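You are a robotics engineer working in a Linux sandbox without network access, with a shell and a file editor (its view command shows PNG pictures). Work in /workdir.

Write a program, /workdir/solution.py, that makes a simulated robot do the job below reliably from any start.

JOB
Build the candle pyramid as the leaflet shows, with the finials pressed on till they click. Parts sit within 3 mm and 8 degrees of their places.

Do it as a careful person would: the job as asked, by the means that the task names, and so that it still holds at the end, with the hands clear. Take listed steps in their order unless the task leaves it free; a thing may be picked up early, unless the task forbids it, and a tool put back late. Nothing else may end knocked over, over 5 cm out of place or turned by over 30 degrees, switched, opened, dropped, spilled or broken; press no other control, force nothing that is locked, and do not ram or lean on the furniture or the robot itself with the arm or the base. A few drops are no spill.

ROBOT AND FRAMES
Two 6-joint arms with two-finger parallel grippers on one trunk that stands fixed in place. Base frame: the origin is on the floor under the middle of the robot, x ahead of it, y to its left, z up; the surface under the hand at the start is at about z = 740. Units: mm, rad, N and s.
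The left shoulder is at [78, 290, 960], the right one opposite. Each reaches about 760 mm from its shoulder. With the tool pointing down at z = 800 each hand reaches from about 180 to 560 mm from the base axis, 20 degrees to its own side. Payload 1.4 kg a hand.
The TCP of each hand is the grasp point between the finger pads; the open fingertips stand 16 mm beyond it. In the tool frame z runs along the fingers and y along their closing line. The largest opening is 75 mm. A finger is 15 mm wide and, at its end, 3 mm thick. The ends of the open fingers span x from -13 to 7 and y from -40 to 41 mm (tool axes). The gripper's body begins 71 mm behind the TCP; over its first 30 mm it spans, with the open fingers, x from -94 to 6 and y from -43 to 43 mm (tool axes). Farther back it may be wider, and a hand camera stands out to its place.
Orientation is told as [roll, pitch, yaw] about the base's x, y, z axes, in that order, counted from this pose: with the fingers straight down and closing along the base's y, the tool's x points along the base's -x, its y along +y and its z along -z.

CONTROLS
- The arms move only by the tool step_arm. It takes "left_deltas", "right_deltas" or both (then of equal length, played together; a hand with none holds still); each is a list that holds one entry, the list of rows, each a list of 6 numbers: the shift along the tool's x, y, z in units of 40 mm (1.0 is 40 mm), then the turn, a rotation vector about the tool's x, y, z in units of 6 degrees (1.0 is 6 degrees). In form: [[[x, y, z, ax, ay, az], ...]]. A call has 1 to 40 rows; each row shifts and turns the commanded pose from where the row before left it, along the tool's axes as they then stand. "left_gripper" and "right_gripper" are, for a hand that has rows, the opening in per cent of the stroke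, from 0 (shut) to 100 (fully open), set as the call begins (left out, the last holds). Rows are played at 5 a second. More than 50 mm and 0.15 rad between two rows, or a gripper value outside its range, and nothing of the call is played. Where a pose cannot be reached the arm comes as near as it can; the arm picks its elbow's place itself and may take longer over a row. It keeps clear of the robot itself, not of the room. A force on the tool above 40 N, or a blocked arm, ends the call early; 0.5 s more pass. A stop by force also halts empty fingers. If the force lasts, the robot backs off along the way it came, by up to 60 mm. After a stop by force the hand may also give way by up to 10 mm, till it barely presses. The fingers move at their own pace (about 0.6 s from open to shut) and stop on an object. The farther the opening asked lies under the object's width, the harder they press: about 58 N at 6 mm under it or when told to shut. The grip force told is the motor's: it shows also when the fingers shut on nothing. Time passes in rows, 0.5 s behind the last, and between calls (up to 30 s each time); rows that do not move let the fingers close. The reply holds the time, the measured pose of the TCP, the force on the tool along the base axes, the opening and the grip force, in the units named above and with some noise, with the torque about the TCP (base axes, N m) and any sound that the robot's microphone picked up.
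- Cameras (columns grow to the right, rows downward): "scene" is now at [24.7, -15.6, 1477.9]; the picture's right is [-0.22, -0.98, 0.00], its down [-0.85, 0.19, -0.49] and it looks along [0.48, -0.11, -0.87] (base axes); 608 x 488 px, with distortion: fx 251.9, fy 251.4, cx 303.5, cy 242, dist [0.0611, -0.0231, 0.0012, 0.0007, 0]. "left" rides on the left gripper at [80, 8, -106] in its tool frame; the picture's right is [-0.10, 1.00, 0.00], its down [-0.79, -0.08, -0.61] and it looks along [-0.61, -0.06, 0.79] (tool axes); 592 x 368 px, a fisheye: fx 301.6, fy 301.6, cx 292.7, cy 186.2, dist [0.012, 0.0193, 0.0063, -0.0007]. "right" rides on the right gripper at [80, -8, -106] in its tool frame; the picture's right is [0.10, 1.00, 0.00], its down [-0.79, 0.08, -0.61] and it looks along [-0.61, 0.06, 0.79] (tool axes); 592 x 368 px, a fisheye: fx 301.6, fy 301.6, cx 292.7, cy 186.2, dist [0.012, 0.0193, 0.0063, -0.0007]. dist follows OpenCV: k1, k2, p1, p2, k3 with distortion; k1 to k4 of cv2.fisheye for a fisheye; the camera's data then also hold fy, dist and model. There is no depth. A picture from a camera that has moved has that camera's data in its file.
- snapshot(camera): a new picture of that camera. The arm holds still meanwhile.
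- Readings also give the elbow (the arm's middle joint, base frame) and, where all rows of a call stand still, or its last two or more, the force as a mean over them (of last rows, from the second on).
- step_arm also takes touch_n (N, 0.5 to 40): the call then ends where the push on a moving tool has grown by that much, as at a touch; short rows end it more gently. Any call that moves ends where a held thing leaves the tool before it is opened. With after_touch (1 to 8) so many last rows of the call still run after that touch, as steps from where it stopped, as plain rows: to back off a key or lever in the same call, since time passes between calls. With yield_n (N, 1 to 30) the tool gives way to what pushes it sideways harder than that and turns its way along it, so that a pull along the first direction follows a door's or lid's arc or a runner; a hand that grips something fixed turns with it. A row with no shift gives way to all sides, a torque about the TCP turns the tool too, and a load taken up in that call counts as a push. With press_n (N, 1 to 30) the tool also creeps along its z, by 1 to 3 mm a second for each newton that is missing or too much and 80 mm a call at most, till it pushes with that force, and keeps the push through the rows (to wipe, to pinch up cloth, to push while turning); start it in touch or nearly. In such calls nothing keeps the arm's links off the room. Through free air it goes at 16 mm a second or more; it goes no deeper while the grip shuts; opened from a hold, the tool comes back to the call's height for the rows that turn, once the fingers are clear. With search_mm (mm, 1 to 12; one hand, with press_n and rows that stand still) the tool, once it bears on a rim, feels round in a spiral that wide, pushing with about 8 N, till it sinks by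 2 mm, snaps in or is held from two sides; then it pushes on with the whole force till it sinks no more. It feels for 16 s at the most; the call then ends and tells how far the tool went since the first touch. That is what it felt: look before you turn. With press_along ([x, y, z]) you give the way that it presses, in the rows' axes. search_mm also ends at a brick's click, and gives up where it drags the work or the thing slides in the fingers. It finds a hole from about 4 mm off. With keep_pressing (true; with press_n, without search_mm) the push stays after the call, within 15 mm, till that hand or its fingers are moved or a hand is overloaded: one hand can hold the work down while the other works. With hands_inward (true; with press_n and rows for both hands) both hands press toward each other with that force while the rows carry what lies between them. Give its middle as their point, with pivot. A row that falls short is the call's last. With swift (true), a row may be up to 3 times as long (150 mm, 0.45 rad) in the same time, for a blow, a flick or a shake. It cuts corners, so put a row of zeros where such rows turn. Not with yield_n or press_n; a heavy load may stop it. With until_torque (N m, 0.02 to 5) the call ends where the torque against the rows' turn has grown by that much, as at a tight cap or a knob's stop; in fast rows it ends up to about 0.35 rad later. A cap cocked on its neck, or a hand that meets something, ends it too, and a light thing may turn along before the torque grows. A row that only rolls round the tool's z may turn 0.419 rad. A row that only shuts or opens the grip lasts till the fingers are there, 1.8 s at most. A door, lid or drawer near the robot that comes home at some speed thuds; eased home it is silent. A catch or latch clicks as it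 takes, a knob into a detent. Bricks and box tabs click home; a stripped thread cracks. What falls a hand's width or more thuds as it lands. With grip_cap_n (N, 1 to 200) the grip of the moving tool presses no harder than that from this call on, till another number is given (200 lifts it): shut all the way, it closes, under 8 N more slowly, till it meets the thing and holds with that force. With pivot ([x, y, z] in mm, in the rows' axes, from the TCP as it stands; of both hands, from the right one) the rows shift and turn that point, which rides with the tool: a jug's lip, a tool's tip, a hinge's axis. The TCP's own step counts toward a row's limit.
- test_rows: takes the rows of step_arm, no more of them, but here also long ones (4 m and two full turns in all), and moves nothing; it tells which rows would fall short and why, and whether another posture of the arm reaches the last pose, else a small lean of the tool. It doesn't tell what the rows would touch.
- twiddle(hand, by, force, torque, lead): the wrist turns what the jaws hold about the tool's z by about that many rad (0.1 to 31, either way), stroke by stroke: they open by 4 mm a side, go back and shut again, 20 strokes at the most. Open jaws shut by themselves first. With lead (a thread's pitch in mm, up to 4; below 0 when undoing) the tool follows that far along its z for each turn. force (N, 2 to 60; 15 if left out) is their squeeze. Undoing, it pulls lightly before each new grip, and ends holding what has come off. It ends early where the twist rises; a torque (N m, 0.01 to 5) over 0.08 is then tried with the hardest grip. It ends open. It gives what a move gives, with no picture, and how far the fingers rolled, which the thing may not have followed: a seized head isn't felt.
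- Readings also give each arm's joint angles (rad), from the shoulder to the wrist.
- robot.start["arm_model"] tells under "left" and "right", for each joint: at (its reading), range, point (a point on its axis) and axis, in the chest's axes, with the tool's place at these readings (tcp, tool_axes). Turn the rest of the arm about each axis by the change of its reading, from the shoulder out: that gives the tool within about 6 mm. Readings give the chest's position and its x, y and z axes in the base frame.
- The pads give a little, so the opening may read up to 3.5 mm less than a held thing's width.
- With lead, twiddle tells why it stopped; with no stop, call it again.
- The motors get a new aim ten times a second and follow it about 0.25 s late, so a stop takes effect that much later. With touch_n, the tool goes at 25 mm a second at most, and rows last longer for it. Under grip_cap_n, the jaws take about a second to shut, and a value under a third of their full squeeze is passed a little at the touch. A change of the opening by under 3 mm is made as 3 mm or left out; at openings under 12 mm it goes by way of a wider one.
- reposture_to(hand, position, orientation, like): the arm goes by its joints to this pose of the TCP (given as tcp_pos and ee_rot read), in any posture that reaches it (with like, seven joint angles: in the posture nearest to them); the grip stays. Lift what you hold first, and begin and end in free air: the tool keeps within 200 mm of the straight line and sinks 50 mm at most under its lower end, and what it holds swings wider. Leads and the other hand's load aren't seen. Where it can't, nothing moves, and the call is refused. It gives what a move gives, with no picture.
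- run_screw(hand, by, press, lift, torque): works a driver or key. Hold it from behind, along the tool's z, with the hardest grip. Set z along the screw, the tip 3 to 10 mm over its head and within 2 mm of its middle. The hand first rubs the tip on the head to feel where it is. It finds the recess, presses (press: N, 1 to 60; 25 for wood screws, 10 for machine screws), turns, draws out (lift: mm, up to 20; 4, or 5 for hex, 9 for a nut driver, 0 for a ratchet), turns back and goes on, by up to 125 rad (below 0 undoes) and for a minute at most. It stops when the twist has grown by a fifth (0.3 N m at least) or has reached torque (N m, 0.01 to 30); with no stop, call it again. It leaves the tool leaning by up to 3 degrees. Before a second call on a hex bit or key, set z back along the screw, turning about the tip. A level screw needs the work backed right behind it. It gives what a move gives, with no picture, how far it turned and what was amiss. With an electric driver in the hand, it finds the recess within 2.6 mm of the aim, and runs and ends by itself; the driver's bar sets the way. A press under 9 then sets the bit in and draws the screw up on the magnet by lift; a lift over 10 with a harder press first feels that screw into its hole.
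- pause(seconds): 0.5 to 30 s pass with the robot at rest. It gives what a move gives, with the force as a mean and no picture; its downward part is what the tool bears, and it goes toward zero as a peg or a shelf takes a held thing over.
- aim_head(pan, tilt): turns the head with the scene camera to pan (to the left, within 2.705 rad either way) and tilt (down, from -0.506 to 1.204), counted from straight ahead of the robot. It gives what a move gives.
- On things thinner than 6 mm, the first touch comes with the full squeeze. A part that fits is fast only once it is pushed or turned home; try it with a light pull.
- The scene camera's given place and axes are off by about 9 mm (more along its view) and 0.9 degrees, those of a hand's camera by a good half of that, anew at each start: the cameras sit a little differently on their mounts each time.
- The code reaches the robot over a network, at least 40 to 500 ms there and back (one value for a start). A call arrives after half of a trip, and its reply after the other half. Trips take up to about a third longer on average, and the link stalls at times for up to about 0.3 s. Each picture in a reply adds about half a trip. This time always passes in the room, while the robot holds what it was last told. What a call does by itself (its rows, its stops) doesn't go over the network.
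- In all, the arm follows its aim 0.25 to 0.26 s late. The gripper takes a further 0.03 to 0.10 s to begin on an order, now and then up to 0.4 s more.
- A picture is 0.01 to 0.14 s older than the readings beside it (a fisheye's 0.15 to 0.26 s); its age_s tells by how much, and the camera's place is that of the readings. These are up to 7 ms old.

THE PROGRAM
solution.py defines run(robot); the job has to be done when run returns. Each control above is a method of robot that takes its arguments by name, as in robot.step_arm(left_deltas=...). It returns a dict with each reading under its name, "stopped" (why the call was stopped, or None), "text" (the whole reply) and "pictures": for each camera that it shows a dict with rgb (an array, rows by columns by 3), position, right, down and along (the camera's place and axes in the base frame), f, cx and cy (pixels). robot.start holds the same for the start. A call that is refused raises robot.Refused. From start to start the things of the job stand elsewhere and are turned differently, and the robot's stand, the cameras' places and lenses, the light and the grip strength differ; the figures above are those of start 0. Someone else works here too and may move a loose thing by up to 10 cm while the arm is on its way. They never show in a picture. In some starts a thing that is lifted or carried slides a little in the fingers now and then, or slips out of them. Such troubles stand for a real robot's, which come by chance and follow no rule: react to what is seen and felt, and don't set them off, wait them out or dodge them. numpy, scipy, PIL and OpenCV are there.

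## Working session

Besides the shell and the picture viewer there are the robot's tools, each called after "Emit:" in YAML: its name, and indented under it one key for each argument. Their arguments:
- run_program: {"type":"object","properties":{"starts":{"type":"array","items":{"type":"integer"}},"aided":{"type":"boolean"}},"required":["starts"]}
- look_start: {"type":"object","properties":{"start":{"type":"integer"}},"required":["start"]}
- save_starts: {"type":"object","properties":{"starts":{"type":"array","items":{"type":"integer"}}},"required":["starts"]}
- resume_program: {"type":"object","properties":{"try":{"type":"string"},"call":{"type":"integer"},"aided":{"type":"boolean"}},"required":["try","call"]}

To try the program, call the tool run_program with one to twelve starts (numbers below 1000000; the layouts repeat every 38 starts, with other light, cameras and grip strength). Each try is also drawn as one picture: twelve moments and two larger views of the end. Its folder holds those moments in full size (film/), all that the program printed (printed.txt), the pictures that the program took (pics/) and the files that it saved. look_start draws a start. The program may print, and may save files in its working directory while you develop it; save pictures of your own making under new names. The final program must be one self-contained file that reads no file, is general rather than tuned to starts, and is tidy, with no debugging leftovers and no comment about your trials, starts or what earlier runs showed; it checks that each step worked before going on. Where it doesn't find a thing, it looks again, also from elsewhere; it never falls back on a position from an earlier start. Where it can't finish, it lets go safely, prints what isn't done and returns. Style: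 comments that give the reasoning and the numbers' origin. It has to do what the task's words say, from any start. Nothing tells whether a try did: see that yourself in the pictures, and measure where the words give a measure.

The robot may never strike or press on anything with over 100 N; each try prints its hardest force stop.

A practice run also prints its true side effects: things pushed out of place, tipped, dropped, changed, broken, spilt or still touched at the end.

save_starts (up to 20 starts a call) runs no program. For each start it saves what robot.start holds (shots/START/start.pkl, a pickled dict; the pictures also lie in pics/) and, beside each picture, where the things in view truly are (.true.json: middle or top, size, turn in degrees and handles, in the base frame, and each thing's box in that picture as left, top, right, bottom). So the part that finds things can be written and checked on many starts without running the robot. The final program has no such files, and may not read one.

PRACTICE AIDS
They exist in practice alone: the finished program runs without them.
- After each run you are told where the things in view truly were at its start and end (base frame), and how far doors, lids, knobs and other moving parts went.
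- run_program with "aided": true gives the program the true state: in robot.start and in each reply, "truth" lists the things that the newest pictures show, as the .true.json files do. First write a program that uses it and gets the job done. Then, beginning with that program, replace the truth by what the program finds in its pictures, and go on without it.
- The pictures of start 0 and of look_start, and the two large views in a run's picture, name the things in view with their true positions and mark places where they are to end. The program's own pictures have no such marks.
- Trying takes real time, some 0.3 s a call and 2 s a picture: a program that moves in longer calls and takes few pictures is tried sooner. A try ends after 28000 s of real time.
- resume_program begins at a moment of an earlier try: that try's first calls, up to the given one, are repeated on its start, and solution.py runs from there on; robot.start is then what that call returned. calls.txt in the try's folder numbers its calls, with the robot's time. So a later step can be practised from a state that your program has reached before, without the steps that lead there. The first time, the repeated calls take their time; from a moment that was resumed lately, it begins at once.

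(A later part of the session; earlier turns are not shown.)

```bash
cd /workdir && ls && wc -l src/* && cat ed.py && cat src/p4*.py
```

```text
a1.py
a2.py
a3.py
a4.py
a4b.py
a5.py
a6.py
all4.sh
cam.py
d2.py
dev.py
ed.py
exp.py
exp_job.py
fin.py
ins.py
kin.py
kin_test.py
lay.py
lg.sh
lk.py
lk2.py
mall.sh
mk.sh
mock.py
mock2.py
mock_more.py
mp.py
opt.py
pics
rp.py
rs.py
runs
shots
solution.py
src
st.py
start0
synth.py
t1.py
t10.py
t11.py
t12.py
t2.py
t3.py
t4.py
t5.py
t6.py
t7.py
t8.py
t9.py
tmp
tr.py
xlib.py
xlib2.py
    43 src/dev_job.py
    16 src/dev_rec.py
   167 src/p1_frames.py
   284 src/p2_shapes.py
   349 src/p3_vision.py
   361 src/p4_arm.py
   342 src/p5_survey.py
   248 src/p6_plan.py
   392 src/p7_hands.py
   486 src/p8_job.py
    14 src/p9_run.py
  2702 total
def sub(p,*pairs):
    p='/workdir/src/'+[f for f in __import__('os').listdir('/workdir/src') if f.startswith(p)][0] if '/' not in p else p
    s=open(p).read()
    for a,b in pairs:
        assert a in s,a
        s=s.replace(a,b)
    open(p,'w').write(s)
def swap(p,start,end,new):
    p='/workdir/src/'+[f for f in __import__('os').listdir('/workdir/src') if f.startswith(p)][0]
    s=open(p).read(); a=s.index(start); b=s.index(end,a) if end else len(s)
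    open(p,'w').write(s[:a]+new+s[b:])
# ---------------------------------------------------------------- arms

# Lengths and ranges follow from the robot's arm model. The joints are, in this order: swivel,
# shoulder, elbow, wrist, sideways wrist and roll, signed so that both arms are alike.
LINKS, KINK = np.array([264.0, np.hypot(60, 245), 74.0]), np.arctan2(60, 245)
TOOL = np.array([44.0, 0.0, 166.4])
# The elbow is kept bent: near straight, the least error in an aim swings it far, or flips it.
LOWEST = np.array([-2.0, -1.535, KINK + 0.3, -1.535, -1.535, -2.059])
HIGHEST = np.array([2.0, 2.059, 3.0, 1.535, 1.535, 2.059])


def slopes(angles):
    """How far upper arm, forearm and wrist link lean from straight up."""
    return np.cumsum(angles[..., 1:4], -1) - [0, KINK, 0]


def skeleton(angles):
    """The elbow and the two wrist joints, counted from the arm's root."""
    out, up = (np.cumsum(LINKS * part(slopes(angles)), -1)[..., None] for part in (np.sin, np.cos))
    return (20 + out) * level(angles[..., :1]) + up * UP


def tool_pose(angles):
    rotation = turn_z(angles[..., 0]) @ turn_y(slopes(angles)[..., 2]) @ turn_x(angles[..., 4]) @ turn_z(angles[..., 5])
    return frame(skeleton(angles)[..., 2, :] + rotation @ TOOL, rotation)


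def tool_angles(pose):
    """The inverse of tool_pose. Out of reach, the elbow comes out straight, which is past its range."""
    joint = pose[..., :3, 3] - pose[..., :3, :3] @ TOOL
    swivel = bearing(joint)
    rest = turn_z(-swivel) @ pose[..., :3, :3]
    slope = np.arctan2(rest[..., 0, 2], rest[..., 2, 2]) % (2 * np.pi)
    out = np.hypot(joint[..., 0], joint[..., 1]) - 20 - LINKS[2] * np.sin(slope)
    up = joint[..., 2] - LINKS[2] * np.cos(slope)
    bend = np.arccos(np.clip((out ** 2 + up ** 2 - LINKS[:2] @ LINKS[:2]) / (2 * LINKS[0] * LINKS[1]), -1, 1))
    shoulder = np.arctan2(out, up) - np.arctan2(LINKS[1] * np.sin(bend), LINKS[0] + LINKS[1] * np.cos(bend))
    return np.stack([swivel, shoulder, bend + KINK, slope - shoulder - bend - KINK,
                     -np.arcsin(rest[..., 1, 2].clip(-1, 1)), np.arctan2(rest[..., 1, 0], rest[..., 1, 1])], -1)


def leeway(angles):
    """How far the joints are from the ends of their ranges, at the least."""
    return np.minimum(angles - LOWEST, HIGHEST - angles).min(-1)


def weight_levers(angles):
    """About how the hand's weight loads each joint, scaled to a range of order one."""
    sines = np.sin(slopes(angles))
    wrist = (LINKS[2] + 80 * np.cos(angles[..., 4])) * sines[..., 2]
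    elbow = wrist + LINKS[1] * sines[..., 1]
    shoulder = elbow + LINKS[0] * sines[..., 0]
    sideways = np.sin(angles[..., 4]) * np.cos(slopes(angles)[..., 2])
    return np.stack([0 * wrist, (shoulder - 350) / 400, elbow / 250 - 1, wrist / 150, sideways, 0 * wrist], -1)


def between(start, end, count):
    return start + (end - start) * np.arange(1, count + 1)[:, None] / count


def strides(start, end, length, angle):
    """How many steps of at most that length and turn the tool needs between two sets of joint angles."""
    poses = tool_pose(np.linspace(start, end, 7))
    steps = twist_of(inverse(poses[:-1]) @ poses[1:]).reshape(-1, 2, 3)
    return int((6 * np.linalg.norm(steps, axis=2) / [length, angle]).max()) + 1


class Calibration:
    """What an arm's readings get wrong, as numbers in units of their usual size."""
    SIZES = np.r_[np.array([1.5, 1.5, 1.5, 4, 2.5, 3]) * DEG,   # zero of each joint
                  np.full(4, 0.7 * DEG),                        # sag of the four loaded joints
                  np.full(3, 0.001),                            # play of the wrist's joints
                  12, 12, 5,                                    # place of the arm's root
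                  sigmas(1, 3, 0.25, 0.1)]                      # the tool, where its camera sees it
    USUAL_PLAY = np.array([3.3, 0, 0, 2.2, 2.2, 1.5]) / 1000

    def __init__(self, side, numbers):
        self.numbers = numbers
        self.zeros, sag, play, root, seat = np.split(numbers * self.SIZES, [6, 10, 13, 16])
        self.sag, self.play = np.r_[0, sag, 0], self.USUAL_PLAY + np.r_[0, 0, 0, play]
        self.root, self.seat = root + [60, 300 * side, 960], twist(seat)

    def pose(self, angles):
        return shifted(tool_pose(angles + self.zeros + self.sag * weight_levers(angles)), self.root) @ self.seat

    def angles(self, pose):
        true = tool_angles(shifted(pose @ inverse(self.seat), -self.root))
        angles = true - self.zeros
        angles -= self.sag * weight_levers(angles - self.sag * weight_levers(angles))
        return np.where(true[..., 2:3] > KINK + 1e-3, angles, true)


class Stopped(Trouble):
    """The robot ended a move before its last row."""


class Arm(Node):
    """One arm. As a node it is the true pose of its tool, as well as that is known.

    A joint moves only while its aim leads it by more than its friction allows. So a joint that
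    is to move gets that lead, and one that is to stay gets too little, which locks it. What is
    read is the motor, which has play; so a locked motor is still held to a known side of its play.
    """
    STIFFNESS = np.array([80, 80, 80, 10, 10, 10]) * 1000.0     # N mm / rad, from pushes on the bench
    FRICTION = np.array([13.5, 26, 19, 22, 22, 17]) / 1000      # the usual lead at which a joint begins to move
    HOLD = np.array([0.6, 0, 0, 0.25, 0.5, 0.5])                # of the friction; weight does it for the others
    LOADED = np.array([0, 0.88, 0.7, 0.3, 0, 0])                # how friction grows with the weight's lever
    GIVE = 0.25                                                 # mm / N by which the readings sink under a push
    SCATTER = 0.6                                               # mm by which the robot misses each new aim

    def __init__(self, robot, name):
        super().__init__(np.eye(4), sigmas(2.5, 2, 0.3, 0.3))
        self.robot, self.name, self.side = robot, name, 1 if name == "left" else -1
        self.calibration = Calibration(self.side, np.zeros(len(Calibration.SIZES)))
        # The camera's nominal seat, as the robot's description gives it.
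        self.mount = frame([80, 8 * self.side, -106], turn_z((90 + 5.6 * self.side) * DEG) @ turn_x(-37.66 * DEG))
        self.fingers = [Thing(shape, np.eye(4), FIXED, self) for shape in FINGERS]
        self.hand = self.fingers + [Thing(PALM, np.eye(4), FIXED, self)]
        self.parked = np.array([0.7 * self.side, 0.1, 1.65, 1.2, 0, 0])
        self.held, self.grip_width = None, 0.0
        self.trim = np.eye(4)
        self.sense = np.ones(6)     # to which side of its play each motor is held
        # For each joint: the lead at which it rests unloaded, and the further lead that friction takes.
        self.leads = np.c_[np.zeros(6), self.FRICTION]
        self.doubt = np.tile(np.diag([0.005, 0.005]) ** 2, (6, 1, 1))
        self.read(robot.start)
        self.aim, self.calls_since_pin = self.motors, np.inf

    def motors_in(self, reply):
        """The joint readings, sharpened with the tool's pose, which is told in finer steps."""
        told, flip = reply[self.name + "_joint angles"], -self.side
        angles = np.array([flip * told[0], told[1], told[3], told[4], flip * (told[5] - np.pi / 2), flip * told[6]])
        rotation = Rotation.from_euler("xyz", reply[self.name + "_ee_rot"]).as_matrix() @ attitude(0, 0)
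        pose = frame(np.subtract(reply[self.name + "_tcp_pos"], [60, 300 * self.side, 960]), rotation)
        misfits = twist_of(inverse(pose) @ tool_pose(angles + 1e-5 * np.eye(7, 6))) / np.repeat([0.1, 0.001], 3)
        rates = np.r_[(misfits[:6] - misfits[6]).T / 1e-5, np.eye(6) / 0.0006]
        return angles - np.linalg.lstsq(rates, np.r_[misfits[6], np.zeros(6)], rcond=None)[0]

    def read(self, reply):
        self.motors, self.readings = self.motors_in(reply), reply[self.name + "_joint angles"]
        self.opening = reply[self.name + "_opening"]
        for side, finger in zip((-1, 1), self.fingers):
            finger.local = frame([0, side * self.opening / 2, 0])
        self.local = self.pose_at(self.angles)

    @property
    def angles(self):
        return self.motors - self.calibration.play * self.sense

    def body(self):
        """The parts of the robot's body that hide the near bench from this hand's camera."""
        middle = self.calibration.root + [-60, -300 * self.side, TABLE - 960]
        return ([Thing(PEDESTAL, frame(middle + [60, y, 0]), FIXED) for y in (-300, 300)]
                + [Thing(PLATE, frame(middle + [0, y, 0]), FIXED) for y in range(-300, 301, 100)])

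    def leeway(self, angles):
        """How far the joints are from their ends. The wrist meets its stop early if it is bent more than is read."""
        return leeway(angles + np.eye(6)[3] * max(self.calibration.zeros[3] + 0.03, 0))

    def is_parked(self):
        return np.abs(self.angles - self.parked).max() < 0.1

    def pose_at(self, angles):
        pose = self.calibration.pose(angles)
        return frame(pose[..., :3, 3] + self.trim[:3, 3], self.trim[:3, :3] @ pose[..., :3, :3])

    def angles_at(self, pose):
        return self.calibration.angles(frame(pose[..., :3, 3] - self.trim[:3, 3], self.trim[:3, :3].T @ pose[..., :3, :3]))

    def keep_trim(self):
        """Keeps what a look has changed in the tool's pose, for the moves near here."""
        plain = self.calibration.pose(self.angles)
        self.trim = frame(self.local[:3, 3] - plain[:3, 3], self.local[:3, :3] @ plain[:3, :3].T)

    def drop_trim(self):
        self.trim = np.eye(4)
        self.local = self.pose_at(self.angles)

    def rates(self, point):
        """How a point that rides with the tool moves with each joint, in mm / rad."""
        places = moved(self.pose_at(self.angles + 1e-5 * np.eye(6)), moved(inverse(self.pose), point)[None])
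        return (places[:, 0] - point).T / 1e-5

    def play(self, aims, opening=None):
        """Sends aims for the joints as rows, split where a row would be over the robot's limits."""
        rows = [self.aim]
        for aim in np.clip(aims, LOWEST + 0.003, HIGHEST - 0.003):
            rows.extend(between(rows[-1], aim, strides(rows[-1], aim, 48, 0.145)))
        poses = tool_pose(np.array(rows))
        deltas = (twist_of(inverse(poses[:-1]) @ poses[1:]) / np.repeat([40, 6 * DEG], 3)).round(7)
        grip = {} if opening is None else {self.name + "_gripper": float(np.clip(opening / 0.75, 0, 100))}
        for first in range(0, len(deltas), 40):
            reply = self.robot.step_arm(**{self.name + "_deltas": [deltas[first:first + 40].tolist()]}, **grip)
            if self.held and self.held.shape is FINIAL and re.search("snap|click", str(reply.get("heard"))):
                self.held.clicked = True
            if reply.get("heard") or reply["stopped"] or "short by" in reply["text"]: note(" HEARD", reply.get("heard"), reply["stopped"], *re.findall(r"row \d+:.*", reply["text"])[:1])  #DEV
            self.calls_since_pin += 1
            self.read(reply)
            self.check_rows(reply, rows[first:])
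        self.aim = rows[-1]

    def check_rows(self, reply, rows):
        """Raises if the robot has not played all rows, after working out where that has left its aim."""
        short = re.search(r"row (\d+): [^;]*; short by ([\d.]+) mm and ([\d.]+) rad", reply["text"])
        if reply["stopped"] or "as far as the arm can" in reply["text"] and not short:
            self.aim = self.motors.copy()
        elif short:
            start, end = rows[int(short[1]) - 1:][:2]
            # The shortfall is told in whole millimetres and degrees.
            length = np.linalg.norm(twist_of(inverse(tool_pose(start)) @ tool_pose(end)).reshape(2, 3), axis=1) / [1, DEG]
            self.aim = end + (start - end) * min(length @ [float(short[2]), float(short[3]) / DEG] / (length @ length + 1e-9), 1)
        else:
            return
        self.calls_since_pin = np.inf
        raise Stopped(f"the {self.name} arm stopped: {reply['stopped'] or 'a row fell short'}")

    def pin_aim(self):
        """Tells the robot the aim outright. Rows are only steps, so their errors add up, to 10 mm in 400 calls."""
        pose = shifted(tool_pose(self.aim), [60, 300 * self.side, 960])
        orientation = Rotation.from_matrix(pose[:3, :3] @ attitude(0, 0)).as_euler("xyz")
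        with contextlib.suppress(self.robot.Refused):
            reply = self.robot.reposture_to(hand=self.name, position=pose[:3, 3].tolist(),
                                            orientation=orientation.tolist(), like=list(self.readings))
            note("  pin", self.name, (self.motors_in(reply) - self.motors) * 1000, reply["stopped"])  #DEV
            self.read(reply)
            self.calls_since_pin = np.inf if reply["stopped"] else 0

    def scatter(self):
        """By how much each joint misses: its share of the robot's scatter, and its own stick and slip."""
        steps = tool_angles(shifted(tool_pose(self.angles), 0.01 * np.eye(3))) - self.angles
        return np.hypot(np.linalg.norm(steps, axis=0) * self.SCATTER / 0.01, 0.0015)

    def follow(self, path, opening=None, learn=True):
        """Moves the joints through a path, a row to each point. Contact would spoil the learning."""
        start = here = self.angles
        if leeway(np.array(path)).min() < min(leeway(start), 0) - 0.01:
            raise Trouble(f"the {self.name} arm does not reach")
        if self.held and self.held.clicked and np.any(path != start):
            raise Trouble(f"the {self.held.shape.name} has snapped on early")
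        rest, hold, way, aims = self.leads[:, 0], self.HOLD * self.sense, np.zeros(6), []
        for goal in path:
            way = np.where(np.abs(goal - here) > 0.001, np.sign(goal - here), way)
            here = np.where(way * (goal - here) > 0, goal, here)
            friction = self.leads[:, 1] * self.loading(here)
            if not aims:
                # A first row takes up the play and most of the friction, so that all joints set off together.
                aims.append(start + rest + friction * np.where(way, 0.75 * way, hold))
            aims.append(here + rest + friction * np.where(way, way, hold))
        self.play(aims + [aims[-1], here + rest + friction * hold], opening)
        self.doubt += np.diag([0.002, 0.003]) ** 2 * (np.abs(here - start).max() + 0.03)
        if learn:
            self.learn(aims[-1], way * self.loading(here))

    def loading(self, angles):
        return 1 + self.LOADED * weight_levers(angles)

    def learn(self, aim, way):
        """A Kalman step on the leads of the joints that have just been sent that way."""
        scatter = self.scatter()
        for joint in np.flatnonzero(way):
            rate = np.array([1, way[joint]])
            spread = np.sqrt(rate @ self.doubt[joint] @ rate + scatter[joint] ** 2)
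            gain = self.doubt[joint] @ rate / spread ** 2
            error = np.clip(aim[joint] - self.angles[joint] - rate @ self.leads[joint], -3 * spread, 3 * spread)
            self.doubt[joint] -= np.outer(gain, rate @ self.doubt[joint])
            if way[joint] * self.HOLD[joint] * self.sense[joint] < 0 < way[joint] * error:
                # Falling short says nothing of the friction here: with too much of it, the hold pulls the joint back.
                gain = np.array([gain @ rate, 0])
            self.leads[joint] += gain * error
            if abs(error) > 2.5 * spread:   # if that comes again, it is learnt faster
                self.doubt[joint] += np.diag([0.002, 0.003]) ** 2
        self.leads[:, 1] = self.leads[:, 1].clip(0.35 * self.FRICTION, 2 * self.FRICTION)

    def sweep(self, goal, opening=None):
        """Moves briskly to a set of joint angles. There the motors are held the way they bear the hand's weight."""
        if self.calls_since_pin > 20:
            self.pin_aim()
        start = self.angles
        heights = moved(tool_pose(goal + self.calibration.zeros + 1e-3 * np.eye(7, 6)), np.array([[-25, 0, -100]]))[:, 0, 2]
        self.sense = np.where(heights[:6] > heights[6] - 1e-9, 1, -1)
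        shares = np.cumsum([0.35, 0.7] + [1] * max(strides(start, goal, 36, 0.11) - 2, 0) + [0.65, 0.3, 0.1])
        self.follow(start + (goal - start) * shares[:, None] / shares[-1], opening)

    def glide(self, goal, stride=10.0, **options):
        """Moves the tool in a straight line, by that many mm a row, and eases in at the end."""
        step = twist_of(inverse(self.pose) @ goal)
        shares = np.cumsum([1] * int(max(np.linalg.norm(step[:3]) / stride, np.linalg.norm(step[3:]) / 0.05)) + [0.7, 0.3])
        path = self.angles_at(self.pose @ np.array([twist(step * share / shares[-1]) for share in shares]))
        # A joint with hardly any way to go would stray farther than that, so it stays locked.
        self.follow(np.where(np.abs(path - self.angles).max(0) < 0.004, self.angles, path), **options)

    def settle(self, goal, point, within, along=1.3, askew=1.2 * DEG):
        """Nudges the tool till a point that rides with it is within so many mm of where the goal puts it.

        Along the shoulder's arc it may be off by more, since the shoulder is what lowers it in the end.
        """
        point, boost, leads, misses = moved(inverse(self.pose), point), np.zeros(6), self.leads.copy(), []
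        for attempt in range(14):
            miss = moved(goal, point) - moved(self.pose, point)
            tilt = turn_vector(self.pose[:3, :3] @ goal[:3, :3].T)
            misses.append(miss)
            if attempt > 2 and miss[2] < -1.5 and np.linalg.norm(miss) > 3 + 2 * np.ptp(misses[-4:], axis=0).max():
                # It rests on something, and what it has learnt from that is wrong.
                self.leads = leads
                self.relax()
                break
            if attempt < 8 and (np.linalg.norm(tilt) > 1.3 * askew or np.linalg.norm(miss) > 6):
                self.follow(between(self.angles, self.angles_at(goal), 3))
                continue
            # The more nudges have missed, the likelier the next one makes it worse.
            arc, enough = unit(self.rates(moved(self.pose, point))[:, 1]), within * (1 + (attempt / 10) ** 3)
            if np.linalg.norm(np.cross(miss, arc)) < enough and abs(miss @ arc) < max(enough, along):
                break
            step, before = self.nudge(goal, moved(self.pose, point), within, along, askew), self.angles
            self.follow(between(before, before + step + np.sign(step) * boost, 2))
            boost = np.where(np.abs(self.angles - before) < 0.0007, boost + 0.0008, 0) * (step != 0)
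        note("    settle", attempt, miss, tilt / DEG)  #DEV
        if np.linalg.norm(moved(goal, point) - moved(self.pose, point)) > 6:
            raise Trouble(f"the {self.name} arm does not get to where it is sent")

    def nudge(self, goal, point, within, along, askew):
        """The step of the shoulder and two more joints that mends the miss with the least scatter and tilt."""
        miss, rates = moved(goal @ inverse(self.pose), point) - point, self.rates(point)
        tilt, arc = turn_vector(self.pose[:3, :3] @ goal[:3, :3].T), unit(rates[:, 1])
        axes = turn_vector(self.pose_at(self.angles + 1e-5 * np.eye(6))[:, :3, :3] @ self.pose[:3, :3].T) / 1e-5
        levers = np.linalg.norm(np.cross(rates.T, arc), axis=1)
        scatter, choices = self.scatter() * np.hypot(levers, 0.3 * arc @ rates), []
        for pair in itertools.combinations((0, 2, 3, 4, 5), 2):
            step = np.zeros(6)
            step[[1, *pair]] = np.linalg.lstsq(rates[:, [1, *pair]], miss, rcond=1e-6)[0]
            step[np.abs(step) * levers < 0.6 * within] = 0
            rest = (miss - rates @ step) @ arc
            step[1] = rest / np.linalg.norm(rates[:, 1])
            cost = (scatter[step != 0] ** 2).sum() + ((miss - rates @ step) ** 2).sum()
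            cost += (np.linalg.norm(tilt + step @ axes) / askew) ** 4 + 100 * (leeway(self.angles + step) < 0)
            step[1] *= abs(rest) > 0.7 * along
            choices.append((cost, np.sign(step) * np.maximum(np.abs(step), 0.0011)))
        return min(choices, key=lambda choice: choice[0])[1]

    def dip(self, depth, point):
        """Lowers the point by the shoulder alone, since one joint cannot stray from its arc."""
        self.follow(between(self.angles, self.angles - np.eye(6)[1] * depth / self.rates(point)[2, 1], 3), learn=False)

    def relax(self):
        self.follow([self.angles], learn=False)

    def grip(self, opening):
        self.play([self.aim] * 4, opening)

    def push(self, force, point, stir=0.0):
        """Pushes down at a point with that force, through the joints' stiffness.

        A small sideways force that goes round once helps a peg off the chamfer that it rests on.
        """
        forces = np.r_[stir * level(np.arange(8 * (stir > 0)) * 45 * DEG), np.zeros((1, 3))] - force * UP
        leads = forces @ self.rates(point) / self.STIFFNESS
        friction = self.leads[:, 1] * self.loading(self.angles)
        aims = self.motors + self.leads[:, 0] + leads + np.clip(leads, -friction, friction)
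        self.play(np.r_[between(self.aim, aims[0], 4), aims[1:]])
```

```bash
cd /workdir && cat src/p7*.py
```

```text
# ---------------------------------------------------------------- handling

# A held part's slack in the tool's axes. The pads leave it least along and about their own plane.
GRIPPED = np.array([1.0, 0.3, 1.0, 0.5 * DEG, 1.5 * DEG, 0.5 * DEG])
GLIMPSE = 0.05  # the least share of a thing that is worth fitting
AIM = 0.65  # how well a part is lined up before it goes down; the chamfers catch nearly twice that


class Seat(Thing):
    """A place for a part. Its mouths are the heights over it at which the part has to find a hole or a pin."""

    def __init__(self, shape, parent, local, mouths=()):
        super().__init__(shape, local, FIXED, parent)
        self.mouths, self.lift = mouths, max(mouths, default=0) + 22
        self.holds, self.rest = None, 0.0 if mouths else np.inf     # the grasps here, the cost of the way on

    def find_holds(self, arms, relief):
        self.holds = Holds(arms, self, relief, RELEASE_ROOM if self.mouths else PICK_ROOM, max(self.lift, HOVER), False)
        return self.holds

    def tool(self, part, height):
        """The tool's pose that has the held part so high over the seat."""
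        return shifted(self.pose @ inverse(part.local), height * UP)

    def offset(self, part):
        return part.place - self.place

    def has(self, part, within):
        # No part can be too low, nor can the shaft be aside in its two holes, so that is mostly the look's error.
        x, y, z = part.middle - self.middle
        aside = np.hypot(x, y) * (0.35 if self.shape is SHAFT and within < 10 else 1)
        return np.hypot(aside, max(z, -0.4 * z)) < within and tilt_of(part.pose) < 2 * within * DEG

    def keep(self, part):
        """Counts the part as built in here."""
        part.hang(self.parent, part.pose, SEATED)
        part.foot = self.local[:3, 3]
        part.reseat()


def stands_in(part, rack):
    return part.shape is SHAFT and rack.shape.distance(moved(inverse(rack.pose), part.place[None]))[0] < 1


class Handler(Bench):
    """Looks at parts, picks them up and puts them into their seats."""

    def other(self, arm):
        return self.arms[arm is self.arms[0]]

    def relief(self, without=(), besides=()):
        things = [thing for thing in self.things if thing not in without and thing.parent not in self.arms]
        return Relief([*things, *besides], self.clutter)

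    def unease(self, tools):
        """A cost for tool poses within some 30 degrees of one that had trouble, so that a new try differs."""
        return sum(4 * (np.linalg.norm((tools - pose)[..., 3], axis=-1) < 70)
                   * np.exp(-((tools - pose)[..., :3] ** 2).sum((-1, -2)) / 0.6) for pose in self.mishaps)

    def way(self, arm, goal):
        """The way up, across and down to a set of joint angles, and how near it comes to the other arm."""
        way = over_the_top(arm, goal, self.relief())
        return way, distance_between(arm, np.vstack(way), self.other(arm))

    def travel(self, arm, goal, opening=None):
        (up, across, down), distance = self.way(arm, goal)
        if distance < 12 and distance < distance_between(arm, arm.angles, self.other(arm)) - 3:
            raise Trouble("the arms are in each other's way")
        if len(up) > 1:
            arm.follow(up[1:])
        arm.drop_trim()
        arm.sweep(down[0], opening)
        if len(down) > 1:
            arm.settle(arm.pose_at(down[0]), arm.place, 2.0)
            arm.follow(down[1:])
        self.check_hold(arm)

    def park(self, arm):
        """Parks the arm, after the other one if that has the freer way."""
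        other = self.other(arm)
        if not arm.is_parked():
            distance = self.way(arm, arm.parked)[1]
            if distance < 30 and not other.is_parked() and self.way(other, other.parked)[1] > distance:
                self.travel(other, other.parked)
            self.travel(arm, arm.parked)

    def check_hold(self, arm):
        if arm.held and arm.opening < arm.grip_width - 3:
            name, arm.held = arm.held.shape.name, None
            self.things = [thing for thing in self.things if thing.parent is not arm]
            raise Changed(f"the {name} has left the fingers")

    def look(self, arms, subjects, wary=False, earlier=()):
        """Measures the subjects, and the large things near them, in a new picture of each arm and in earlier ones.

        It gives the quality of each subject in each picture, or nan where it is hidden. A wary
        look does not go by glimpses, and makes sure that those large things have not been moved.
        """
        views = self.views = [*(View(self.picture(arm.name), arm.mount, FIXED, arm) for arm in arms), *earlier]
        self.check_hold(arms[0])
        for arm, view in zip(arms, views):
            view.screen_with(arm.hand + arm.body() + self.other(arm).hand + [Thing(WRIST, self.other(arm).pose, FIXED)])
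        near = sorted((thing for thing in self.large() if thing not in subjects),
                      key=lambda thing: np.linalg.norm(thing.middle - subjects[0].middle))
        pairs, held = [], arms[0].held
        for view in views:
            shown = [thing for thing in near[:3] if visible(view, thing, self.things) > 0.3][:2]
            shown += [thing for thing in subjects if visible(view, thing, self.things) > (0.25 if wary else GLIMPSE)]
            pairs += [(view, thing) for thing in shown]
        slacks = {thing: thing.slack for subject in subjects for thing in subject.chain()
                  if thing in self.things and thing.foot is None}
        best = None
        for doubt in (1, 3, 10):
            # A part may have slid in the fingers or on the bench, so a poor fit gets a wider search.
            for thing in self.things:
                thing.reseat()
            for thing, slack in slacks.items():
                thing.slack = slack * (doubt if thing is held else min(doubt, 3))
            fits = dict(zip(pairs, measure(pairs, self.things)))
            for thing, slack in slacks.items():
                thing.slack = slack
            # That may also go astray, so it counts only if it fits clearly better.
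            merit = sum(fit.quality * min(fit.count / 60, 1) for fit in fits.values())
            if best is None or merit > best[0] + 0.05:
                best = merit, fits, {node: node.local for pair in pairs for end in pair for node in end.chain()}
            _, fits, poses = best
            for node, local in poses.items():
                node.local = local
            qualities = np.array([[fits[view, thing].quality if (view, thing) in fits and fits[view, thing].count >= Fit.FEWEST
                                   else np.nan for view in views] for thing in subjects])
            if not (qualities < GOOD).any() or doubt > 1 and ((qualities[-1] > GOOD).any() or not held):
                break
        seen(self, views, fits, subjects)  #DEV
        for arm in arms:
            arm.keep_trim()
        for (_, thing), fit in fits.items() if wary else ():
            if thing not in subjects and fit.share > 0.4 and fit.quality < 0.7 * GOOD:
                raise Changed(f"the {thing.shape.name} is not where it was seen")
        return qualities

    def see(self, arms, part, landmarks=(), earlier=()):
        """Measures a part against some landmarks. One at least has to show, and the first has to fit if it does."""
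        qualities = self.look(arms, [*landmarks, self.whole(part)], earlier=earlier)
        good = (qualities > GOOD).any(1)
        if landmarks and not good[0] and (qualities[0] > 0).any():
            raise Changed("the pyramid is not as it was")
        if part is arms[0].held and not part.shape.is_small and (qualities[-1, 1:] < 0.6 * GOOD).any():
            self.find_swing(part)
            raise Trouble(f"the {part.shape.name} has swung in the fingers")
        if not good[-1] or landmarks and not good[:-1].any():
            raise Trouble(f"the {(landmarks[0] if good[-1] else part).shape.name} is not where it was expected")
        return qualities

    def find_swing(self, part):
        """Finds how far a knock has swung a held part between the pads, which the hand's own camera hardly sees."""
        pads = part.parent.pose @ frame(10 * UP)
        poses = pads @ frame(rotation=turn_y(np.arange(-64, 65, 8) * DEG)) @ inverse(pads) @ part.pose
        for view in self.views:
            view.hang(None, view.pose, FIXED)
        trials = [double(part, sigmas(4, 3, 3, 3), pose) for pose in poses]
        qualities = [min(fit.quality for fit in measure([(view, trial) for view in self.views[::-1]], self.things))
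                     for trial in trials]
        note("  swing", np.array(qualities))  #DEV
        if max(qualities) > GOOD:
            part.hang(part.parent, trials[np.argmax(qualities)].pose, GRIPPED)

    def see_over(self, arms, seat, mouth, doubtful):
        """Measures the held part against its seat. That takes two directions; in doubt, the other hand gives both."""
        qualities = self.see(arms, arms[0].held, self.landmarks(seat))
        if doubtful and seat.shape is TREE:
            self.find_spin()
        blind = visible(self.views[0], self.landmarks(seat)[0], self.things) <= GLIMPSE
        if len(arms) > 1 and (doubtful or blind or not qualities[-1, 1] > GOOD):
            first = self.views[1]
            first.hang(None, first.pose, arms[1].slack)
            self.observe(arms[0], seat, seat.place + (mouth + 5) * UP, first.place)
            self.see(arms, arms[0].held, self.landmarks(seat), [first])

    def landmarks(self, seat):
        """What shows where a seat is: the pyramid as a whole, then the parts that the new one has to meet."""
        mates = self.all({CROWN: PILLAR, FINIAL: CROWN, SHAFT: TURNTABLE}.get(seat.shape))
        return [self.whole(thing) for thing in dict.fromkeys([self.one(BASE), *mates, seat.parent])]

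    def identify(self, arm, part):
        """Makes sure from close by that the part lies as it was thought to. Small ones are easily mistaken."""
        middle, axis = part.middle, part.pose[:3, 2]
        quality, pose = self.look([arm], [part], wary=True)[0, 0], part.pose
        if np.isnan(quality):
            return
        self.things.remove(part)
        if part.shape.is_small or quality < GOOD:
            trials = [self.try_pose(part.shape, guess, self.views, 1.0) for guess in guesses(part.shape, pose, part.shape.rests())]
            quality, pose = max([(quality + 0.05, pose)] + trials, key=lambda trial: trial[0])
        if quality < GOOD + 0.05:
            self.mirages.append(middle)
            raise Changed(f"the {part.shape.name} is not where it was seen")
        part.hang(part.parent, pose, part.slack)
        self.things.append(part)
        if np.linalg.norm(part.middle - middle) > 8 or pose[:3, 2] @ axis < np.cos(15 * DEG):
            raise Trouble(f"the {part.shape.name} lies otherwise than it seemed")

    def grasp(self, arm, part, tool, opening, width):
        """Grips the part with the tool at that pose, as it is relative to the part."""
        offset, axis = shifted(tool, -part.middle), part.pose[:3, 2]
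        self.park(self.other(arm))
        self.travel(arm, arm.angles_at(shifted(tool, HOVER * UP)), opening)
        if any(thing.parent is part for thing in self.things):
            self.see([arm], part)
        else:
            self.identify(arm, part)

        def goal(height):
            swing = wrapped(bearing(part.pose[:3, 2]) - bearing(axis)) * (axis[2] < 0.6)
            return frame(part.middle + height * UP, turn_z(swing)) @ offset

        arm.settle(goal(HOVER), arm.place, 2.0)
        arm.glide(goal(0.5))
        # In the shade between the fingers a dark part shows only faintly.
        if self.look([arm], [self.whole(part)])[0, 0] < 0.6 * GOOD:
            raise Trouble(f"the {part.shape.name} is not between the fingers")
        arm.settle(goal(0), arm.place, 1.2)
        note("   at grasp", arm.place - goal(0)[:3, 3])  #DEV
        arm.grip(0)
        note("   opening", arm.opening, width, twist_of(inverse(arm.pose) @ part.pose)[:3])  #DEV
        if not width - 5.5 < arm.opening < width + 2:
            shut = arm.opening
            arm.grip(opening)
            raise Trouble(f"the fingers shut to {shut:.0f} mm on the {part.shape.name}")

    def take(self, arm, part, crossing):
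        """Counts the gripped part as held. The pads have turned it straight about the point between them."""
        local = inverse(arm.pose) @ part.pose
        crossing, axis = moved(local, crossing), local[:3, 2]
        straight = unit(axis * ([0, 1, 0] if abs(axis[1]) > 0.75 else [1, 0, 1]))
        local = frame(crossing * [1, 0, 1], turn_between(axis, straight)) @ shifted(local, -crossing)
        part.hang(arm, arm.pose @ local, GRIPPED)
        arm.held, arm.grip_width = part, arm.opening

    def lift(self, arm):
        """Lifts the held part. The shaft can bind in its sleeve and take the rack along; then both are set down again."""
        part, start = arm.held, arm.angles
        sleeves = [Seat(SHAFT, rack, inverse(rack.pose) @ part.pose) for rack in self.all(LONG_RACK) if stands_in(part, rack)]
        arm.glide(shifted(arm.pose, (56 if sleeves else 30) * UP), 6.0, learn=False)
        for sleeve in sleeves:
            self.look(self.observe(arm, sleeve, part.place), [part])
            if self.has_risen(sleeve.parent, part.pose @ inverse(sleeve.local)):
                arm.follow(between(arm.angles, start, 10), learn=False)
                part.hang(None, sleeve.pose, STANDING)
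                self.release(arm)
                raise Changed("the rack has come along with the shaft")
        self.see([arm], part)

    def has_risen(self, rack, pose):
        """Whether the latest pictures show the rack rather near that pose in the air than where it stood."""
        trials = [double(rack, 3 * STANDING), double(rack, sigmas(5, 8, 4, 5), pose)]
        qualities = [max([GOOD] + [fit.quality for fit in measure([(view, trial) for view in self.views], self.things)])
                     for trial in trials]
        note("  rack", np.array(qualities), trials[0].place - rack.place, trials[1].place - rack.place)  #DEV
        return trials[np.argmax(qualities)].place[2] > TABLE + 8

    def observe(self, worker, seat, point, first=None):
        """Brings the other hand to where it best sees how far off a point is from a first eye, by default the worker's."""
        arm, relief = self.other(worker), self.relief()
        angles = viewpoints(arm, point)
        angles = angles[body_gaps(arm, angles, hand_points(75)[::12]) > 40]
        angles = np.vstack([some[relief.gaps(arm_points(arm, some), below=22.0) >= 20] for some in np.array_split(angles, 8)])
        eyes = moved(arm.pose_at(angles), arm.mount[None, :3, 3])[:, 0]
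        sight = unit(point - (moved(worker.pose, worker.mount[:3, 3]) if first is None else first))
        # The parts' long edges are upright, so a level angle between the two sights counts most.
        merits = np.linalg.norm(np.cross(unit(point - eyes), sight) * [0.5, 0.5, 1], axis=1)
        merits /= (np.linalg.norm(point - eyes, axis=1) + 100) * (1 + self.unease(arm.pose_at(angles)) / 4)
        axis = moved(inverse(arm.pose_at(angles)) @ worker.held.pose, np.outer((0.3, 0.6, 0.9), seat.shape.height * UP))
        for own, at in zip([*FINGERS, PALM], np.outer((-37.5, 37.5, 0), (0, 1, 0))):
            merits *= 1 - 0.7 * own.hides(axis.reshape(-1, 3) - at, arm.mount[:3, 3] - at, 0).reshape(-1, 3).mean(1)
        mates = self.all(PILLAR) if seat.shape is CROWN else [seat.parent]
        blocking = [thing for thing in self.things if thing not in (worker.held, *mates)]
        blocking += worker.hand + [Thing(WRIST, worker.pose, FIXED)]
        near = [np.vstack([moved(thing.pose, thing.shape.skin) for thing in things]) for things in ([worker.held], mates)]
        near = [points[np.argsort(np.linalg.norm(points - point, axis=1))[np.int32(np.geomspace(0.02, 0.5, 20) * len(points))]]
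                for points in near]
        checked = np.zeros(len(merits), bool)
        while len(merits) and merits.max() > 0:
            best = merits.argmax()
            if checked[best]:
                way = np.vstack(over_the_top(arm, angles[best], relief))
                if distance_between(arm, way, worker) > 45:
                    note("   observer", eyes[best] - point, merits[best] * 300, len(merits), checked.sum())  #DEV
                    self.travel(arm, angles[best], 75)
                    return [worker, arm]
                merits[best] = 0
            elif distance_between(arm, angles[best], worker, seat.offset(worker.held)[2]) > 45:
                same = np.linalg.norm(eyes - eyes[best], axis=1) < 1
                merits[same] *= (unhidden(near[0], eyes[best], blocking + mates)
                                 * (0.2 + unhidden(near[1], eyes[best], blocking + [worker.held])) / 1.2)
                checked |= same
            else:
                merits[best] = 0
        return [worker]

    def place(self, arm, seat):
        """Brings the held part into the seat, but for a last bit that it slides by itself. Gives the arms that watch."""
        part, arms = arm.held, [arm]
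        # A shaft that was taken anew may still be through the crown.
        mouths = [mouth for mouth in seat.mouths if mouth < seat.offset(part)[2] + 20 or np.hypot(*seat.offset(part)[:2]) > 10]
        if len(mouths) == len(seat.mouths):
            self.travel(arm, arm.angles_at(seat.tool(part, seat.lift)))
            arm.settle(seat.tool(part, seat.lift), part.place, 2.0)
        if seat.parent:
            arms = self.observe(arm, seat, seat.place + (np.mean(mouths or 10) + 5) * UP)
            self.see(arms, part, self.landmarks(seat))
        else:
            self.look(arms, [part])
        if not mouths:
            arm.settle(seat.tool(part, seat.lift), part.place, 1.0)
            arm.glide(seat.tool(part, -2), 5.0, learn=False)
        for mouth in mouths:
            if not any(self.enter(arms, seat, mouth, attempt > 0) for attempt in range(4)):
                raise Trouble(f"the {part.shape.name} does not go in")
        if seat.offset(part)[2] > 4.5 and part.shape not in (TREE, PILLAR, FINIAL, SHAFT):
            step = arm.nudge(seat.tool(part, 1), part.place, 1.0, 0, 1.5 * DEG)
            arm.follow(between(arm.angles, arm.angles + step, 4), learn=False)
            note("   lowered", seat.offset(part))  #DEV
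        return arms

    def enter(self, arms, seat, mouth, doubtful):
        """Lines the held part up over a mouth and dips it in. If it meets the rim, it is raised again."""
        arm, part = arms[0], arms[0].held
        if np.isinf(pose_costs(arm, seat.tool(part, 1)[None], self.relief(), arm.opening + 2, 0, 0)[0]):
            raise Trouble(f"the {part.shape.name} has slid in the fingers")
        # The crown meets four tenons at once and the shaft two holes, so these two have to be straighter.
        askew = (0.5 if part.shape in (CROWN, SHAFT) else 1.2) * DEG
        if seat.offset(part)[2] > mouth + 11:
            arm.settle(seat.tool(part, seat.offset(part)[2]), part.place, 2.0, askew=askew)
            arm.glide(seat.tool(part, mouth + 6), 6.0)
        # At its second mouth the shaft is led by the first, where nudges would mostly bind it.
        led = mouth < seat.mouths[0]
        for attempt in range(3 if led else 6):
            arc = arm.rates(part.place)[:, 1]
            if attempt or not led:
                arm.settle(shifted(seat.tool(part, mouth), 5 * arc / arc[2]), part.place, (0.65 + led) * AIM, 2.5, askew)
            self.see_over(arms, seat, mouth, doubtful)
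            arc, over = arm.rates(part.place)[:, 1], seat.offset(part)[2] - mouth
            miss = np.hypot(*(seat.offset(part) - arc / arc[2] * over)[:2])
            tilt = turn_vector(part.pose[:3, :3] @ seat.pose[:3, :3].T) * [1, 1, part.shape is CROWN]
            note("   miss", (seat.offset(part) - arc / arc[2] * over)[:2], "h", over, tilt / DEG)  #DEV
            if miss > 15:
                raise Trouble(f"the {part.shape.name} has been pushed aside")
            if miss < (1 + led) * AIM and 0.5 < over < 9 and np.linalg.norm(tilt) < (1.5 + led) * askew:
                break
        if miss > 2.5 * (1 + led) * AIM or over > 12 or np.linalg.norm(tilt) > 3 * DEG:
            return False
        for _ in range(2):
            if seat.offset(part)[2] > mouth - 2:
                arm.dip(seat.offset(part)[2] - mouth + 4, part.place)
                note("   dipped", seat.offset(part) - mouth * UP)  #DEV
        self.look(arms, [*self.landmarks(seat), part])
        note("   seen", seat.offset(part) - mouth * UP)  #DEV
        depth, aside = mouth - seat.offset(part)[2], np.hypot(*seat.offset(part)[:2])
        # The turntable tips under a tree before its peg is far in.
        deep = depth > 1.5 and aside < (min(1 + 0.4 * depth, 3) if part.shape is TREE else 3)
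        caught = depth > 0.7 and aside < (2 if led or part.shape in (PILLAR, CANDLE) else 1) * AIM
        if (deep or caught) and (part.shape is not PILLAR or self.press(arm, seat)):
            return True
        arm.glide(shifted(arm.pose, (mouth + 7 - seat.offset(part)[2]) * UP), 4.0, learn=False)
        return False

    def press(self, arm, seat):
        """Presses the held part down ever harder, and tells whether that has worked.

        A finial has to click, a candle has to reach the bottom, and a pillar has to be so far in that it cannot topple.
        """
        part, home = arm.held, False
        for force in (3, 6, 9) if part.shape is PILLAR else range(4, 41, 4):
            try:
                arm.push(force, part.place, 2.0 * (force < 10 and part.shape is not FINIAL))
            except Stopped:
                break
            note("   push", force, seat.offset(part))  #DEV
            height = seat.offset(part)[2] + Arm.GIVE * force
            home = {PILLAR: height < 7, CANDLE: force >= 12 and height < 1}.get(part.shape, part.clicked)
            if home:
                break
        arm.relax()
        return home or part.clicked

    def release(self, arm):
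        arm.held = None
        arm.relax()
        arm.grip(arm.opening + 2 + RELEASE_ROOM)
        arm.follow(ascent(arm, arm.angles, self.relief(), 3)[1:])
```

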